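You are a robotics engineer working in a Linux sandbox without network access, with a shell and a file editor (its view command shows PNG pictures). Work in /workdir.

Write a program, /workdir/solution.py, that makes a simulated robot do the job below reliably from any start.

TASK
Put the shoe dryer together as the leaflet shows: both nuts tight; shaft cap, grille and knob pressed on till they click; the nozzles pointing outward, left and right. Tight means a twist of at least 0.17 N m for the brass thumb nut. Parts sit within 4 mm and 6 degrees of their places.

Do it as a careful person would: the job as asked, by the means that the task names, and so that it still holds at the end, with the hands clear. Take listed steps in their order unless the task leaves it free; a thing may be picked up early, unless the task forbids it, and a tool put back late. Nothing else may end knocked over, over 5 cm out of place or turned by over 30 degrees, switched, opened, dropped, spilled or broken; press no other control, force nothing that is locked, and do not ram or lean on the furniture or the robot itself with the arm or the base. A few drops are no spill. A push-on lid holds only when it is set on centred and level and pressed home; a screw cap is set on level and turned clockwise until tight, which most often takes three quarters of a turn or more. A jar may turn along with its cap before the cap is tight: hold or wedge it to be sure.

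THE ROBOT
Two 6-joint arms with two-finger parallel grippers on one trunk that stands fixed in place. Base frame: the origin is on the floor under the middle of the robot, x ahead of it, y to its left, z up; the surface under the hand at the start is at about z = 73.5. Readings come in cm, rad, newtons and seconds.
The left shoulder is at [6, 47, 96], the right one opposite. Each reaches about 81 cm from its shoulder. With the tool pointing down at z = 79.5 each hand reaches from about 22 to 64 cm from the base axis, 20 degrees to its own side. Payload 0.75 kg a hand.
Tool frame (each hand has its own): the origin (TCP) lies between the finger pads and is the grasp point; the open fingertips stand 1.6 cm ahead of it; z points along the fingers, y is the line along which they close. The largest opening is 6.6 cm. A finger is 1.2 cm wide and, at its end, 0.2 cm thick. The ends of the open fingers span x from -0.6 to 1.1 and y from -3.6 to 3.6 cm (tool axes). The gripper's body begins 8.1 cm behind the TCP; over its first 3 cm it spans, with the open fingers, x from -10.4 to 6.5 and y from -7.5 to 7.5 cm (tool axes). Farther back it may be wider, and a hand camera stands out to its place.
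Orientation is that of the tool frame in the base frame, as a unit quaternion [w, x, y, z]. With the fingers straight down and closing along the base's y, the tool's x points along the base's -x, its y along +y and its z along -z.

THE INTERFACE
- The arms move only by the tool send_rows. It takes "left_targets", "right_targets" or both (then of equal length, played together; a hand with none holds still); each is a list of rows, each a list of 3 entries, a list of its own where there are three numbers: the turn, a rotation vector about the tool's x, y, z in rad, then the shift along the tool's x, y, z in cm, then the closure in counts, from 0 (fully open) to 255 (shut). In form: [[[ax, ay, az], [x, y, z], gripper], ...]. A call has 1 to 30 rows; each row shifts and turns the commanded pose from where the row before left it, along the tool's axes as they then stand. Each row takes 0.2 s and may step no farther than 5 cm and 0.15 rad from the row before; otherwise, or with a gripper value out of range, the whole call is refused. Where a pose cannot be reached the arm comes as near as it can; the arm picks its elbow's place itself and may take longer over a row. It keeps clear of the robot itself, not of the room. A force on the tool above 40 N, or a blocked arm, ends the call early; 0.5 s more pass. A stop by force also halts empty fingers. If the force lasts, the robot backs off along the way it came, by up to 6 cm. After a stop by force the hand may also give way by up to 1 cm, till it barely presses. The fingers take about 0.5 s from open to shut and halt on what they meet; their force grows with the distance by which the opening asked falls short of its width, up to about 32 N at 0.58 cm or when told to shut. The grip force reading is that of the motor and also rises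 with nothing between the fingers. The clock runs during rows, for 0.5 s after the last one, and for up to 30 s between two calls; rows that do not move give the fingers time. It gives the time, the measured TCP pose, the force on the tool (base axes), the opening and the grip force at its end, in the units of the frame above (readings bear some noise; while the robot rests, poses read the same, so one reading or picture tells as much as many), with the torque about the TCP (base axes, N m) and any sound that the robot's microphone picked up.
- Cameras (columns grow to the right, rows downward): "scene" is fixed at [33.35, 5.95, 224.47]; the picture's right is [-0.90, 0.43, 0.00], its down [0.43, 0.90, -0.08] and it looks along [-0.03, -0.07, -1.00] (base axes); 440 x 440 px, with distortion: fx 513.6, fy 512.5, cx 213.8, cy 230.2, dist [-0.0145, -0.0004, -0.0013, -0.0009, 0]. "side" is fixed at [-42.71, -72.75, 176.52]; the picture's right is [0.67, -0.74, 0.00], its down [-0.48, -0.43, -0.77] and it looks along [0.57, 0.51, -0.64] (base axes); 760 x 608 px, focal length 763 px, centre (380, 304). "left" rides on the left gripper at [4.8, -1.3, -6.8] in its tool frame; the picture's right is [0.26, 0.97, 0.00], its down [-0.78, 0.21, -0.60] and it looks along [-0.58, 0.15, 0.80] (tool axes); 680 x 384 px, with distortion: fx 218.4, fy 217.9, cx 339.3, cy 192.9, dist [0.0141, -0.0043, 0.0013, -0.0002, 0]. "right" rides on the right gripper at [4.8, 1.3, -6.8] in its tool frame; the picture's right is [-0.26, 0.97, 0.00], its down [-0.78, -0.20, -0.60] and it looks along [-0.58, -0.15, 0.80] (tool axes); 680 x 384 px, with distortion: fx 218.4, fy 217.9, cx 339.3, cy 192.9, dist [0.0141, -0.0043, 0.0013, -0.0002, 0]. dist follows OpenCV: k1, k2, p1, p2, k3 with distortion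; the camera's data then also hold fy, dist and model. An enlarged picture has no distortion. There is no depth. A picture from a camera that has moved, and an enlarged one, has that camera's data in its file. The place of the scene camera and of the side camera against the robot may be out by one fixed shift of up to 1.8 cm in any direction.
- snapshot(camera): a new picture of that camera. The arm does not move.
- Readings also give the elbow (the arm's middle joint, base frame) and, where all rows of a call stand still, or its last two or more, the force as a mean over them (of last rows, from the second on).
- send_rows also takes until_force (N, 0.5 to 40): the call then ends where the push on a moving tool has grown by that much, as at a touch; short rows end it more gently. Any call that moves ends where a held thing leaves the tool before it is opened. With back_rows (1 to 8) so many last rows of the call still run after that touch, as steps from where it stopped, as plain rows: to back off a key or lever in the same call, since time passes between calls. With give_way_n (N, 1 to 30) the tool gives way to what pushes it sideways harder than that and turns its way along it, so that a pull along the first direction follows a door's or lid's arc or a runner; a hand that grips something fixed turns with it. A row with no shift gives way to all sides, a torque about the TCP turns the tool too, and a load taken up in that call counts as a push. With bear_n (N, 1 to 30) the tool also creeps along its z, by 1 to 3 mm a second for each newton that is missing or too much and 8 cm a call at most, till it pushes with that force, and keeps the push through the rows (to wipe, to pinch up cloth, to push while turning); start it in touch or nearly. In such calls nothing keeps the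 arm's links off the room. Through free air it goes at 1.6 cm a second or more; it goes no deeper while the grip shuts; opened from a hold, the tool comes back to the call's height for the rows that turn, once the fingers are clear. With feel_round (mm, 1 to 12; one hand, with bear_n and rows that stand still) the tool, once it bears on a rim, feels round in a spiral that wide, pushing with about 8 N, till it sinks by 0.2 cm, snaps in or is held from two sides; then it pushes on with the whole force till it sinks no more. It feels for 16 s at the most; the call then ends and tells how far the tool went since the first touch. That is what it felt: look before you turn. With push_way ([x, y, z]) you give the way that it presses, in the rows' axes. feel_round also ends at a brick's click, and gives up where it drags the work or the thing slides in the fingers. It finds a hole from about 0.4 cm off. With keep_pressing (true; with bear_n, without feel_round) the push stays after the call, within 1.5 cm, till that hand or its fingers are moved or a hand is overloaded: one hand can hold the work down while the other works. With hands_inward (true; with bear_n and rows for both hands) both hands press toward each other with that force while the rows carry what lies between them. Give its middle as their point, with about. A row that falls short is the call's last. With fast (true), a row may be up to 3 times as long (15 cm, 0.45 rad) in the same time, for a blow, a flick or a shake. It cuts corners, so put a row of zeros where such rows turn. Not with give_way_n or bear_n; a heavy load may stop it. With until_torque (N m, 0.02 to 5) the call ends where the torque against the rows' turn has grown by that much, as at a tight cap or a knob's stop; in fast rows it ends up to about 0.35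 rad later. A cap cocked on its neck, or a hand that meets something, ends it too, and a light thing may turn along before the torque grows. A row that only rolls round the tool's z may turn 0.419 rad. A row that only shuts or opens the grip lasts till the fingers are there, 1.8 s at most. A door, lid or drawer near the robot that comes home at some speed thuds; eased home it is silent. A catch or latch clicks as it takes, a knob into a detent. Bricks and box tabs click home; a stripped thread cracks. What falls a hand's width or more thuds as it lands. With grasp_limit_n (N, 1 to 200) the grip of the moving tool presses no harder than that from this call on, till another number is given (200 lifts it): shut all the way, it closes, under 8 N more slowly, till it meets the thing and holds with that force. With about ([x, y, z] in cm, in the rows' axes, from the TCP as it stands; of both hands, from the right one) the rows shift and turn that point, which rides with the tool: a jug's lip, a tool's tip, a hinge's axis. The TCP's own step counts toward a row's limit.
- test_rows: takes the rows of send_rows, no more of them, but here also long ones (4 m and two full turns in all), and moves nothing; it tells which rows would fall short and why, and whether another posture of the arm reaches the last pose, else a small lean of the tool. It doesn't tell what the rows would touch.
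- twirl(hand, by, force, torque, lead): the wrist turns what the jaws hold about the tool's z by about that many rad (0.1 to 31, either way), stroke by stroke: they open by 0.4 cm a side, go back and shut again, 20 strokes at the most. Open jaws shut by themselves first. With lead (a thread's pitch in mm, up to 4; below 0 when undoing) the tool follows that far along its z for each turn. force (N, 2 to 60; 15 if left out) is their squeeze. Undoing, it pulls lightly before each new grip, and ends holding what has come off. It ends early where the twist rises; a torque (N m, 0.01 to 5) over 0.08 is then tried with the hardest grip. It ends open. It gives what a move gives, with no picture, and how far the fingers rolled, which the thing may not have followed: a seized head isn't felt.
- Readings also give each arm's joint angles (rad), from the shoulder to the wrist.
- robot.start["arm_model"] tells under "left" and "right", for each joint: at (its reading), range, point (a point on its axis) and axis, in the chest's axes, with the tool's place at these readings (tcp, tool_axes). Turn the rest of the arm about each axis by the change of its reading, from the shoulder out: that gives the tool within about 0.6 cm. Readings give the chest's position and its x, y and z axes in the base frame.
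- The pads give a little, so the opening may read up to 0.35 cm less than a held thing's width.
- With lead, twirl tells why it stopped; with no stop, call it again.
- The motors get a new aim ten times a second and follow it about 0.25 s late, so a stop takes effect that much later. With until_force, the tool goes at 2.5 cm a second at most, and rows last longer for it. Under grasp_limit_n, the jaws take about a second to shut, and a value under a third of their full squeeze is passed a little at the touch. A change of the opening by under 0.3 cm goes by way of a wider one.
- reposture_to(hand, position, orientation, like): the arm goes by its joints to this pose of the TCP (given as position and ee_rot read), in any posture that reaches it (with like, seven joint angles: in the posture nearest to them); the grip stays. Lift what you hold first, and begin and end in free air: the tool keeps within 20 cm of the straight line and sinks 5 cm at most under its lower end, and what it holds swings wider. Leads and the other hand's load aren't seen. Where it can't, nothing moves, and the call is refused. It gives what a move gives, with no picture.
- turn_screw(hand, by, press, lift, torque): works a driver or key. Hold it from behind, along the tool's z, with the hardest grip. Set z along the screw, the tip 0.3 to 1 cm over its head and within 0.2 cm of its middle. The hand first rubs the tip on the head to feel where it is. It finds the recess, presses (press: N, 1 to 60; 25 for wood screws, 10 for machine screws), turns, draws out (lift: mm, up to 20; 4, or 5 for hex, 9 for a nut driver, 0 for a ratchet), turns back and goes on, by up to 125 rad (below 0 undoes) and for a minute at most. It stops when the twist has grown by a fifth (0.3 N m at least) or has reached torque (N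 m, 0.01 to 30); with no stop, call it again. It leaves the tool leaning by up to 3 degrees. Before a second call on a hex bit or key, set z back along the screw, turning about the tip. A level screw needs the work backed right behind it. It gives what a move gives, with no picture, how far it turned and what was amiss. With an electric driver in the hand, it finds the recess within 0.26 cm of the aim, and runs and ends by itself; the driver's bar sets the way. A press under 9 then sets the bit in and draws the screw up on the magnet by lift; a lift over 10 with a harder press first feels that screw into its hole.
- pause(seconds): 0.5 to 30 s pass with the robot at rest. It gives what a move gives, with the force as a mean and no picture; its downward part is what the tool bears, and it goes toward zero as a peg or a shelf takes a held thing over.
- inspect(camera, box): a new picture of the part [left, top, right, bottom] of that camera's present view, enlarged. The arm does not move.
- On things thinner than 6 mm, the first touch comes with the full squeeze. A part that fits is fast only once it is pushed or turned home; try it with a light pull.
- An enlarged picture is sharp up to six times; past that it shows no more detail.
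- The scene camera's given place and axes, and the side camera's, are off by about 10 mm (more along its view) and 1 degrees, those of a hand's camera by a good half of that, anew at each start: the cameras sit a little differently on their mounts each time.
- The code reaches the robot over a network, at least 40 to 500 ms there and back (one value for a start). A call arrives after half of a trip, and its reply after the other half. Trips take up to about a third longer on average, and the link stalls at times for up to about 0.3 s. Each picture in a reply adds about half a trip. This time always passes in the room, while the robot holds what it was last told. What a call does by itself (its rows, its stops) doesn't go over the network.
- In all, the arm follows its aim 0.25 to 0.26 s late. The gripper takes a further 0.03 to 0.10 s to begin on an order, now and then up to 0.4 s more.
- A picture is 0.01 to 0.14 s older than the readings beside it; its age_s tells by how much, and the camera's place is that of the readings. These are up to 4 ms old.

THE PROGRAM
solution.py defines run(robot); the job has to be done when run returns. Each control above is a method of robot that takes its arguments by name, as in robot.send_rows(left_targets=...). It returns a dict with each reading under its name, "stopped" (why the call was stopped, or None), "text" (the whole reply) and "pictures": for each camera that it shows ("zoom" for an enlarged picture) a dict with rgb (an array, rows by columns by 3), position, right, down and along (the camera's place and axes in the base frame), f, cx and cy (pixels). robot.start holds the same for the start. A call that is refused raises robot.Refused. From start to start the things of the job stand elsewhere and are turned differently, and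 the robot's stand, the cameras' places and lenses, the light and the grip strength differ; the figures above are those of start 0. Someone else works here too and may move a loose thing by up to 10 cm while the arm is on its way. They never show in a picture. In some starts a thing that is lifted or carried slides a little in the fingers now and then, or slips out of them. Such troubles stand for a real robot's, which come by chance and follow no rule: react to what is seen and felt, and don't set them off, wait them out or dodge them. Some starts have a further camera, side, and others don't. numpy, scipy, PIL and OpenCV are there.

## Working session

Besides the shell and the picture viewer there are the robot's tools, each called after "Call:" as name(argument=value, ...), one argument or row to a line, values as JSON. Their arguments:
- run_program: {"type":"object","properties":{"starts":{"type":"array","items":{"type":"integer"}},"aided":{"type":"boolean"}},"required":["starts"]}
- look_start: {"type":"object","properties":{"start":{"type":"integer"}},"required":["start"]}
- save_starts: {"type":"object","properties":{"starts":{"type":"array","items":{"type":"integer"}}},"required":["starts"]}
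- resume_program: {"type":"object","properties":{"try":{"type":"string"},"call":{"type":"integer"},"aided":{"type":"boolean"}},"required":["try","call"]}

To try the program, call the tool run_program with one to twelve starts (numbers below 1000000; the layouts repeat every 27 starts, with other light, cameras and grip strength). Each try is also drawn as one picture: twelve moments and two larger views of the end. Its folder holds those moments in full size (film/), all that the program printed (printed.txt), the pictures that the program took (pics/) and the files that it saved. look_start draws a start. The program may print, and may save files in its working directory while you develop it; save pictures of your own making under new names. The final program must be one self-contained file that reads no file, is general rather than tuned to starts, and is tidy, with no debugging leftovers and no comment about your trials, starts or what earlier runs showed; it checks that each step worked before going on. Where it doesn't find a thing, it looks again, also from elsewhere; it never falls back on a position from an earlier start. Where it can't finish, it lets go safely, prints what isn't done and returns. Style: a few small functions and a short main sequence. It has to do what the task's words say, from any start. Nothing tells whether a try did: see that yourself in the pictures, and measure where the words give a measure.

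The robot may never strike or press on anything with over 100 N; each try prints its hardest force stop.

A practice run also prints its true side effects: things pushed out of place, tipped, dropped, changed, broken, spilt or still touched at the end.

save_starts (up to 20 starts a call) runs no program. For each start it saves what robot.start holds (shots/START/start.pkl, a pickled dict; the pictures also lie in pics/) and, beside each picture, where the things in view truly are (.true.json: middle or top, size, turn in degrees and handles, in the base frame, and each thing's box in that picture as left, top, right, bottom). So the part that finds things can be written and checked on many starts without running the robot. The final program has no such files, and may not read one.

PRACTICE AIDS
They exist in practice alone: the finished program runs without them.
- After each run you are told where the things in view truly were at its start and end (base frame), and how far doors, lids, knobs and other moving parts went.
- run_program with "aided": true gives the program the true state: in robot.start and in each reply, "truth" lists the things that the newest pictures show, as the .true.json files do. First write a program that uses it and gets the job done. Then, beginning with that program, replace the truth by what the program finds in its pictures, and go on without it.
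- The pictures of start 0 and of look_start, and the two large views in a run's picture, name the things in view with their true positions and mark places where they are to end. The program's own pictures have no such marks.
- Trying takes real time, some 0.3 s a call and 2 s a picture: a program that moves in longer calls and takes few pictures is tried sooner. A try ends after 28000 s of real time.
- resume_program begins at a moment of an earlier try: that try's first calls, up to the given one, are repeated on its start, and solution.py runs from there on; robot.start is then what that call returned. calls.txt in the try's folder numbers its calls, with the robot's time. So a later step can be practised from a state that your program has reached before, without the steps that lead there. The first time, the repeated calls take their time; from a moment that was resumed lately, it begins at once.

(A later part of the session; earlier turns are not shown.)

```bash
cd /workdir && grep -v "\[o[0-9]" runs/022_start53/log.txt | cut -c1-170 | sed -n 261,470p
```

```text
  travel left [40.83  0.86 86.16] risk 0.7 19
  housing 0.09 116 [-1.48 -0.78  4.21] [-0.01  2.43 11.65]
  hold 0.85 332 5.09 [-0.    0.01  0.   -0.    0.01 -0.01]
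  seat 0.0 0 [0. 0. 0.] load off [ 0.08  0.34  4.27  1.26 -0.55  0.05]
  hold 0.86 332 5.09 [-0.   -0.   -0.   -0.01 -0.   -0.01]
  seat 0.0 0 [0. 0. 0.] load off [ 0.07  0.01  2.55  0.22 -0.25 -0.01]
      0 [0.07 0.01] 0.7 [-0.5  0.  -1. ] [-0.22  0.25  0.01]
      1 [0.11 0.03] 0.48 [ 1.1 -1.3 -1. ] [0.02 0.04 0.  ]
      2 [0.04 0.09] 0.23 [ 0.6 -0.7  0. ] [-0.1  -0.07  0.1 ]
      3 [0.04 0.13] 0.09 [-1.6  2.  -1.7] [-0.2  -0.19 -0.03]
      4 [0.03 0.15] -0.03 [-3.8  4.  -0.8] [-0.31 -0.2  -0.04]
      5 [0.11 0.01] -0.21 [-1.1  2.9 -0.9] [ 0.02 -0.07 -0.03]
      6 [ 0.13 -0.08] -0.21 [-0.2  0.1 -0.5] [ 0.24  0.17 -0.02]
      7 [ 0.01 -0.  ] -0.6 [ 2.2 -1.9 -1.2] [ 0.12  0.05 -0.05]
   ease 1.54 left 0.33 [-1.3  2.   0.3] stopped in row 4 (left hand): the force 
   ease 0.33 left 0.38 [ 0.5 -0.9  0.4] stopped in row 1 (left hand): the force 
  hold 0.78 332 5.09 [ 0.02  0.    0.01  0.21  0.15 -0.09]
   in [-0.02  0.04  0.07]
  housing 0.21 329 [-2.8   1.49  1.97] [-2.07  2.49 -4.72]
  track lid 0.76 499 [ 0.05  0.03 -0.21] [-0.21  0.06  0.35]
  FINAL lid False [ 0.03  0.07 -0.14 -0.01  0.12  0.46]
== done lid call 309 cpu 99 wall 825
MOVE nut right True 2.7 [ 34.7  -35.91  75.34] [-0.03 -0.26 -0.97] [41.27  1.59 80.1 ]
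  travel left [ 24.  66. 106.] risk 1.0 30
  travel right [ 34.8  -35.01  79.72] risk 0.9 25
  track nut 0.81 141 [0.08 0.07 0.06] [ 0.   -0.07 -0.  ]
  track nut 0.75 141 [-0.01 -0.04  0.02] [-0.07 -0.05 -0.05]
   ease 1.6 left 0.15 [0.7 0.5 1. ] None
  at pick [-0.09 -0.04 -0.11]
  hold 0.72 113 2.32 [-0.16  0.1  -0.13  0.19 -3.95  0.14]
  travel right [41.27  1.2  86.17] risk 1.3 37
  housing 0.73 247 [0.03 0.13 0.17] [-0.29  0.24  0.43]
  hold 0.54 113 2.29 [ 0.1   0.03 -0.07  0.1   0.74  0.08]
  seat 0.81 84 [0.04 0.01 0.02] load off [-0.34  0.07  4.19  0.28 -0.2  -0.08]
  hold 0.47 116 2.3 [-0.    0.01  0.01 -0.05  0.13 -0.04]
  seat 0.9 53 [-0.04 -0.03 -0.02] load off [ 0.24 -0.33  2.08 -0.38  0.36 -0.12]
      0 [ 0.24 -0.33] 0.63 [-3.6 -4.3  0.2] [ 0.38 -0.36  0.12]
      1 [ 0.48 -0.14] 0.48 [ 1.8  1.6 -0.4] [-0.35  0.35  0.34]
      2 [ 0.34 -0.07] 0.39 [1.5 0.4 0.8] [-0.26  0.14  0.14]
      3 [-0.04 -0.04] -0.03 [2.7 2.1 1. ] [-0.25  0.17  0.01]
      4 [-0.04 -0.03] -0.04 [1.3 0.4 0.9] [-0.27  0.18 -0.07]
      5 [-0.05  0.02] 0.04 [-3.2 -5.9  0. ] [ 0.15 -0.1   0.03]
      6 [-0.04  0.03] 0.03 [-0.8 -3.1  1.1] [ 0.15 -0.1   0.03]
      7 [-0.03  0.03] 0.03 [-0.4 -3.4  2. ] [ 0.15 -0.1   0.03]
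      8 [0.   0.06] 0.01 [-0.4 -3.1  2.6] [-0.02  0.05  0.14]
      9 [0.03 0.09] -0.02 [-1.5 -5.5  5.5] [-0.1  -0.03  0.13]
      10 [0.06 0.09] -0.04 [-0.6 -2.2  6.2] [-0.1   0.13  0.15]
      11 [0.01 0.01] -0.33 [2.6 1.1 1.7] [-0.09  0.14  0.17]
      12 [0.02 0.03] -0.42 [1.2 0.  0.9] [-0.25  0.2  -0.14]
   ease 1.33 left 0.96 [-0.8  0.1  4.1] stopped in row 3 (right hand): the force
   ease 0.96 left 0.96 [-2.8 -3.   1.9] stopped in row 2 (right hand): the force
  hold 0.57 115 2.3 [ 0.01  0.   -0.06  0.41  0.09  0.3 ]
   in [0.08 0.04 0.72]
  housing 0.64 408 [-0.06  0.01  0.02] [-0.17  0.07  0.09]
  track nut 0.7 139 [ 0.05 -0.03  0.17] [-0.88 -2.11 -0.11]
  FINAL nut False [ 0.09 -0.04  0.87 -0.57 -1.83  0.  ]
  travel right [ 24. -66. 106.] risk 1.2 35
TIGHTEN left 3.9 5.4 [ 0. -0. -1.]
  travel left [41.32  1.74 86.76] risk 1.3 37
  track nut 0.71 145 [ 0.11 -0.24  0.26] [-1.34 -1.35 -0.  ]
  track nut 0.68 144 [-0.09 -0.02 -0.01] [-0.37  1.7  -0.41]
   ease 1.42 left 0.26 [-0.6  1.3  0.8] None
   ease 0.26 left 0.21 [ 4.1 -4.6 -0.8] None
   ease 0.21 left 0.51 [ 4.8 -7.1 -1.8] None
   ease 0.51 left 0.16 [ 4.3 -5.6 -1.2] None
  at pick [-0.09 -0.04 -0.13]
   stroke 2.7646414206986525 [ 4.7 -5.6 -0.5] [0.08, 0.06, 0.05] 2.35 None
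  track nut 0.62 144 [-0.01 -0.03 -0.01] [-0.04 -0.2   2.36]
   nut [ 0.01 -0.29  0.73] tool [-0.18  0.07  0.16]
   ease 0.25 left 0.19 [ 1.5 -1.6  0.1] stopped in row 1 (left hand): the force 
   stroke 2.755946649437534 [ 4.1 -2.6 -0.1] [-0.02, -0.03, 0.01] 2.27 None
  track nut 0.62 145 [ 0.04  0.02 -0.11] [-0.09 -0.16  0.6 ]
   nut [ 0.05 -0.27  0.63] tool [-0.19 -0.07 -0.13]
   ease 0.24 left 0.14 [-1.   0.9  0. ] None
   stroke -1.729581091336351 [ 2.3 -2.5  0.9] [0.06, 0.08, -0.02] 2.39 stopped in row 3 (left hand): the held thing left the tool; 
  track nut 0.66 123 [-0.    0.02 -0.03] [ 0.06 -0.1   1.17]
   nut [ 0.05 -0.25  0.59] tool [-0.64 -0.54 -0.21]
   ease 0.87 left 0.33 [-3.9  5.   0. ] None
   ease 0.33 left 0.36 [ 2.5 -3.5  0.8] None
   ease 0.36 left 0.26 [-0.6 -0.3  0.2] None
   ease 0.26 left 0.17 [ 1.2 -1.6  0.9] None
   twirl None 3.002 2.164032689228576 3.71 [-0.16  0.16  1.91]
   twirl None 3.002 2.0043232732842546 3.71 [-0.12 -0.04  1.96]
   twirl None 2.758 2.7233050827704854 6.6 [0.06 0.15 1.2 ]
   twirl None 2.129 3.0602028658171294 6.59 [0.07 0.01 1.97]
   twirl the arm has no room for the strokes 0.436 2.7217149288400657 2.39 [0.07 0.02 2.41]
  housing 0.71 348 [ 0.1  -0.27 -0.06] [ 0.18 -0.01 -0.16]
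  track nut 0.56 144 [ 0.14  0.28 -0.16] [ 0.15  0.07 -0.74]
  TIGHT False [0.19 0.03 0.43]
Trouble: the nut is not tight yet
  travel left [ 24.  66. 106.] risk 1.1 31
  housing 0.6 914 [-0.13 -0.04 -0.04] [ 0.    0.04 -0.06]
  found long tube 0.65 [ 60.4  -43.72  73.5 ] 1.0
  found long tube 0.65 [ 46.72 -47.28  73.5 ] 1.0
  found nozzle 0.74 [ 55.72 -28.5   73.44] 1.0
  found nozzle 0.71 [ 37.47 -20.59  73.45] 1.0
  found nozzle 0.71 [ 49.16 -32.45  73.44] 1.0
  found nozzle 0.6 [ 42.23 -48.61  75.96] -0.25
  found short tube 0.62 [ 67.11 -19.06  73.5 ] 1.0
  found short tube 0.61 [35.04 39.39 73.5 ] 1.0
  found grille 0.65 [ 32.2  -44.29  73.5 ] 1.0
  found nut 0.74 [ 31.15 -29.09  73.5 ] 1.0
  found knob 0.66 [ 68.64 -27.37  73.5 ] 1.0
TIGHTEN left 4.5 5.4 [ 0.03 -0.04 -1.  ]
  travel left [41.31  1.63 86.82] risk 1.3 38
  track nut 0.7 145 [ 0.04  0.03 -0.02] [-2.15 -0.85  0.03]
  track nut 0.7 144 [-0.04 -0.08  0.02] [-0.43 -0.11 -0.01]
   ease 1.6 left 0.32 [-3.4  4.7  0.1] None
   ease 0.32 left 0.14 [-0.7  1.  -0.7] None
  at pick [ 0.09 -0.02  0.11]
   stroke -1.5688178443976353 [-0.1 -0.6  0. ] [0.09, 0.04, -0.01] 2.12 stopped in row 4 (left hand): the held thing left the tool; 
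  track nut 0.64 124 [ 0.35 -0.14 -0.05] [ 0.06  0.02 -0.  ]
   nut [ 0.36 -0.18  0.45] tool [-0.74 -0.36  0.2 ]
   ease 0.84 left 1.09 [-5.1  7.1  1.1] None
   ease 1.09 left 0.19 [ 1.8 -3.  -1.4] None
   twirl None 3.002 2.1639878982677128 3.81 [-0.74  0.34  2.29]
   twirl the arm has no room for the strokes 0.768 2.64104974437144 2.45 [-0.44  0.45  2.13]
  housing 0.73 348 [ 0.13 -0.    0.02] [-0.03 -0.   -0.51]
  track nut 0.61 143 [-0.3   0.25 -0.23] [ 2.51  0.85 -0.  ]
  TIGHT False [0.05 0.07 0.21]
Trouble: the nut is not tight yet
  travel left [ 24.  66. 106.] risk 1.1 31
  housing 0.62 914 [-0.1  -0.03 -0.04] [ 0.    0.04 -0.14]
  found long tube 0.65 [ 60.4  -43.71  73.5 ] 1.0
  found long tube 0.65 [ 46.71 -47.27  73.5 ] 1.0
  found nozzle 0.74 [ 55.72 -28.5   73.44] 1.0
  found nozzle 0.71 [ 37.47 -20.59  73.45] 1.0
  found nozzle 0.71 [ 49.15 -32.44  73.44] 1.0
  found nozzle 0.61 [ 42.23 -48.6   75.98] -0.25
  found short tube 0.61 [ 67.11 -19.06  73.5 ] 1.0
  found short tube 0.61 [35.04 39.39 73.5 ] 1.0
  found grille 0.65 [ 32.2  -44.29  73.5 ] 1.0
  found nut 0.74 [ 31.15 -29.08  73.5 ] 1.0
  found knob 0.66 [ 68.64 -27.37  73.5 ] 1.0
TIGHTEN left 4.9 5.4 [ 0.03 -0.04 -1.  ]
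  travel left [41.48  1.64 86.82] risk 1.3 38
  track nut 0.67 144 [ 0.09 -0.04 -0.09] [-1.69 -0.57 -0.05]
  track nut 0.71 145 [ 0.01  0.03 -0.08] [-0.1  -0.07  0.01]
   ease 1.36 left 0.27 [-4.1  5.   0.3] None
   ease 0.27 left 0.17 [-0.7  1.4 -0.8] None
  at pick [ 0.08 -0.13 -0.09]
   stroke -0.766427186557199 [-1.6  0.9  0. ] [-0.08, -0.07, 0.0] 2.19 stopped in row 6 (left hand): the held thing left the tool; 
  track nut 0.63 117 [0.49 0.36 0.07] [-0.02  0.08 -1.26]
   nut [0.59 0.35 0.4 ] tool [-0.73 -0.82 -0.03]
   ease 1.09 left 0.84 [-5.3  6.2 -0.2] None
   ease 0.84 left 0.4 [ 0.5 -1.6  0. ] stopped in row 2 (left hand): the force 
   ease 0.4 left 1.17 [-4.   4.7  0.4] None
   ease 1.17 left 0.17 [ 1.8 -2.7  0.8] None
   twirl None 3.002 2.176586238720305 3.71 [-0.35  0.31  1.85]
   twirl the force on the tool changed by as much as was asked; the commanded pose is now the measured one 2.461 1.8707646557192417 6.57 [0.17 0.29 1.07]
  housing 0.52 626 [ 0.36  0.91 -0.04] [-0.17  0.24  3.37]
  track nut 0.65 144 [-0.65 -0.06 -0.34] [1.95 0.57 0.01]
  TIGHT False [-0.08  0.33  0.05]
Trouble: the nut is not tight yet
  travel left [ 24.  66. 106.] risk 1.0 30
  housing 0.61 914 [-0.14  0.04 -0.04] [0.   0.04 0.36]
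  found long tube 0.65 [ 60.41 -43.72  73.5 ] 1.0
  found long tube 0.65 [ 46.72 -47.28  73.5 ] 1.0
  found nozzle 0.74 [ 55.72 -28.5   73.44] 1.0
  found nozzle 0.72 [ 37.47 -20.59  73.45] 1.0
  found nozzle 0.71 [ 49.16 -32.44  73.44] 1.0
  found nozzle 0.61 [ 42.24 -48.6   75.98] -0.26
  found short tube 0.62 [35.04 39.38 73.5 ] 1.0
  found short tube 0.62 [ 67.11 -19.06  73.5 ] 1.0
  found grille 0.65 [ 32.2  -44.29  73.5 ] 1.0
  found nut 0.74 [ 31.15 -29.09  73.5 ] 1.0
  found knob 0.66 [ 68.65 -27.37  73.5 ] 1.0
TIGHTEN left 4.4 5.4 [ 0. -0. -1.]
  travel left [41.65  2.35 86.76] risk 1.3 37
  track nut 0.68 144 [-0.08  0.14 -0.09] [ 1.7  -0.54 -0.04]
  track nut 0.7 145 [-0.01 -0.14 -0.13] [-3.31 -0.11 -0.31]
   ease 1.35 left 0.32 [-2.8  3.1  0.7] None
   ease 0.32 left 0.16 [-1.4  1.7 -1.7] None
  at pick [ 0.05 -0.07 -0.13]
   stroke -0.5253559365541859 [ 1.2 -1.   0.3] [0.08, 0.07, -0.01] 2.07 stopped in row 7 (left hand): the held thing left the tool; 
  track nut 0.12 123 [ 0.2  -0.43  0.58] [ 0.03  0.03 -0.16]
Trouble: the nut is not on its stud
  travel left [40.91  3.64 88.3 ] risk 1.1 32
  housing 0.59 679 [0.67 1.   0.06] [-0.25 -0.35  1.99]
  track nut 0.71 145 [0.34 1.11 0.29] [0.59 1.66 0.13]
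  FINAL nut False [-0.07  0.09  0.29  0.58  1.66  0.  ]
  travel left [ 24.  66. 106.] risk 1.0 28
  housing 0.6 914 [-0.1  -0.06 -0.05] [ 0.    0.04 -0.1 ]
  found long tube 0.65 [ 60.37 -43.72  73.5 ] 1.0
  found long tube 0.65 [ 46.68 -47.27  73.5 ] 1.0
  found nozzle 0.74 [ 55.7  -28.49  73.44] 1.0
  found nozzle 0.72 [ 37.45 -20.58  73.45] 1.0
  found nozzle 0.71 [ 49.13 -32.44  73.44] 1.0
  found nozzle 0.61 [ 42.2  -48.59  75.99] -0.26
  found short tube 0.62 [ 67.1  -19.06  73.5 ] 1.0
  found short tube 0.61 [35.06 39.4  73.5 ] 1.0
  found grille 0.65 [ 32.17 -44.28  73.5 ] 1.0
  found nut 0.74 [ 31.13 -29.07  73.5 ] 1.0
  found knob 0.66 [ 68.62 -27.38  73.5 ] 1.0
TIGHTEN left 3.9 5.4 [ 0. -0. -1.]
  travel left [42.09  3.36 86.76] risk 1.3 37
  track nut 0.73 145 [ 0.14 -0.16 -0.21] [-1.25 -1.16 -0.05]
  track nut 0.67 144 [-0.01 -0.02  0.02] [-0.68 -0.15 -0.09]
   ease 1.41 left 0.14 [-2.8  3.3  1.3] None
  at pick [-0.   -0.14 -0.04]
   stroke -1.116879634584036 [ 0.6 -0.9  0.1] [0.01, -0.05, 0.01] 1.93 stopped in row 6 (left hand): the torque grew by the amount 
  track nut 0.68 84 [0.16 0.56 0.02] [-0.11  0.   -1.15]
   nut [0.29 0.38 0.34] tool [-1.42 -1.57  0.01]
   ease 2.12 left 0.98 [-2.4  2.9 -0.6] None
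   ease 0.98 left 0.56 [-1.1  1.3  0.7] None
   ease 0.56 left 0.33 [ 1.3 -1.   0.7] None
   ease 0.33 left 0.22 [-0.3  0.5 -2.4] None
   twirl None 3.002 2.1656234390093907 3.85 [-0.35  0.25  2.19]
   twirl None 3.002 1.3725774910292907 6.54 [-0.03  0.41  1.43]
   twirl the twist at the wrist rose to the torque asked for 2.374 1.751769349802154 6.58 [0.68 0.57 2.18]
```

```bash
cd /workdir && python - <<'E'
import re,glob,numpy as np
for f in sorted(glob.glob('runs/022*/log.txt')):
    L=[];Z=[];calm=None
    for l in open(f):
        m=re.match(r'      (\d+) \[(.*?)\] (\S+) \[(.*?)\]',l)
        if m:
            F=np.array(m[4].split(),float);h=float(m[3])
            if m[1]=='0': calm=F[2]
            if h>0.35: L.append(np.hypot(*F[:2]));Z.append(F[2]-calm)
    print(f,len(L),np.quantile(L,[.5,.9,.99,1]).round(1),np.quantile(Z,[0,.1,.5,.9,.99,1]).round(1))
E
python -c "import pyflakes" ; cat build.py ed.py; grep -h "stroke\|twirl" runs/020_start19/log.txt | head -40 | cut -c1-170
```

```text
runs/022_start27/log.txt 73 [1.9 7.3 8.2 8.4] [-1.8 -0.9  0.   1.   1.4  1.6]
runs/022_start31/log.txt 3 [1.1 2.3 2.5 2.5] [0. 0. 0. 0. 0. 0.]
runs/022_start35/log.txt 88 [ 2.9  9.  10.9 11.4] [-2.5 -1.   0.   2.3  3.4  3.4]
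runs/022_start46/log.txt 205 [ 6.5 13.7 17.3 18.5] [-1.6  0.2  6.3  9.6 12.6 15.2]
runs/022_start47/log.txt 11 [1.6 5.8 6.8 6.9] [-0.8 -0.8  0.   2.9  6.2  6.6]
runs/022_start53/log.txt 77 [2.  5.7 8.7 9.5] [-1.2 -0.3  0.2  2.   3.   3.3]
"""build.py [--final] [--upto LETTER] [extra files]: concatenate src/*.py (+extras) into solution.py"""
import sys,glob,re
a=sys.argv[1:]; final='--final' in a; a=[x for x in a if x!='--final']; upto='z'
if '--upto' in a: i=a.index('--upto'); upto=a[i+1]; del a[i:i+2]
t=''.join(open(f).read() for f in [f for f in sorted(glob.glob('/workdir/src/*.py')) if f.split('/')[-1][0]<=upto]+a)
if final: t=''.join(l for l in t.splitlines(True) if not l.rstrip().endswith('#dbg')); t=re.sub(r'\n{4,}','\n\n\n',t).rstrip()+'\n'
compile(t,'solution.py','exec'); open('/workdir/solution.py','w').write(t); print(len(t.splitlines()),'lines')
def sub(f,*pairs):
    s=open(f).read()
    for a,b in zip(pairs[::2],pairs[1::2]):
        assert s.count(a)==1,(f,a,s.count(a)); s=s.replace(a,b)
    open(f,'w').write(s)
clock: 229.1 | left_contact_force: [-2.9, 2.6, -1.0] | left_moment: [-0.04, 0.01, 0.01] | left_grip_width: 3.61 | right_contact_force: [-0.6, 0.4, 0.2] | right_moment: [-
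clock: 277.5 | left_contact_force: [-3.8, 4.0, -0.9] | left_moment: [0.01, -0.12, 0.01] | left_grip_width: 3.76 | right_contact_force: [-0.3, -0.5, 0.9] | right_moment: [
clock: 341.2 | left_contact_force: [-1.3, 1.0, -0.8] | left_moment: [-0.08, -0.07, 0.02] | left_grip_width: 3.75 | right_contact_force: [0.0, 0.3, -0.3] | right_moment: [
clock: 423.9 | left_contact_force: [-2.6, 1.1, -0.1] | left_moment: [-0.07, 0.01, -0.01] | left_grip_width: 6.59 | right_contact_force: [0.4, 0.6, -0.2] | right_moment: [
clock: 575.2 | left_contact_force: [-0.4, 0.0, 0.0] | left_moment: [0.01, 0.02, 0.0] | left_grip_width: 3.39 | right_contact_force: [0.1, -0.3, 0.7] | right_moment: [-0.0
clock: 577.8 | left_contact_force: [0.0, -0.3, 0.4] | left_moment: [-0.02, 0.01, -0.02] | left_grip_width: 3.39 | right_contact_force: [-0.2, 0.0, 0.8] | right_moment: [-
clock: 580.4 | left_contact_force: [-0.4, -0.1, -0.8] | left_moment: [-0.03, -0.02, -0.02] | left_grip_width: 3.39 | right_contact_force: [0.4, -0.7, 0.8] | right_moment:Traceback (most recent call last):
  File "<string>", line 1, in <module>
    import pyflakes
ModuleNotFoundError: No module named 'pyflakes'
```

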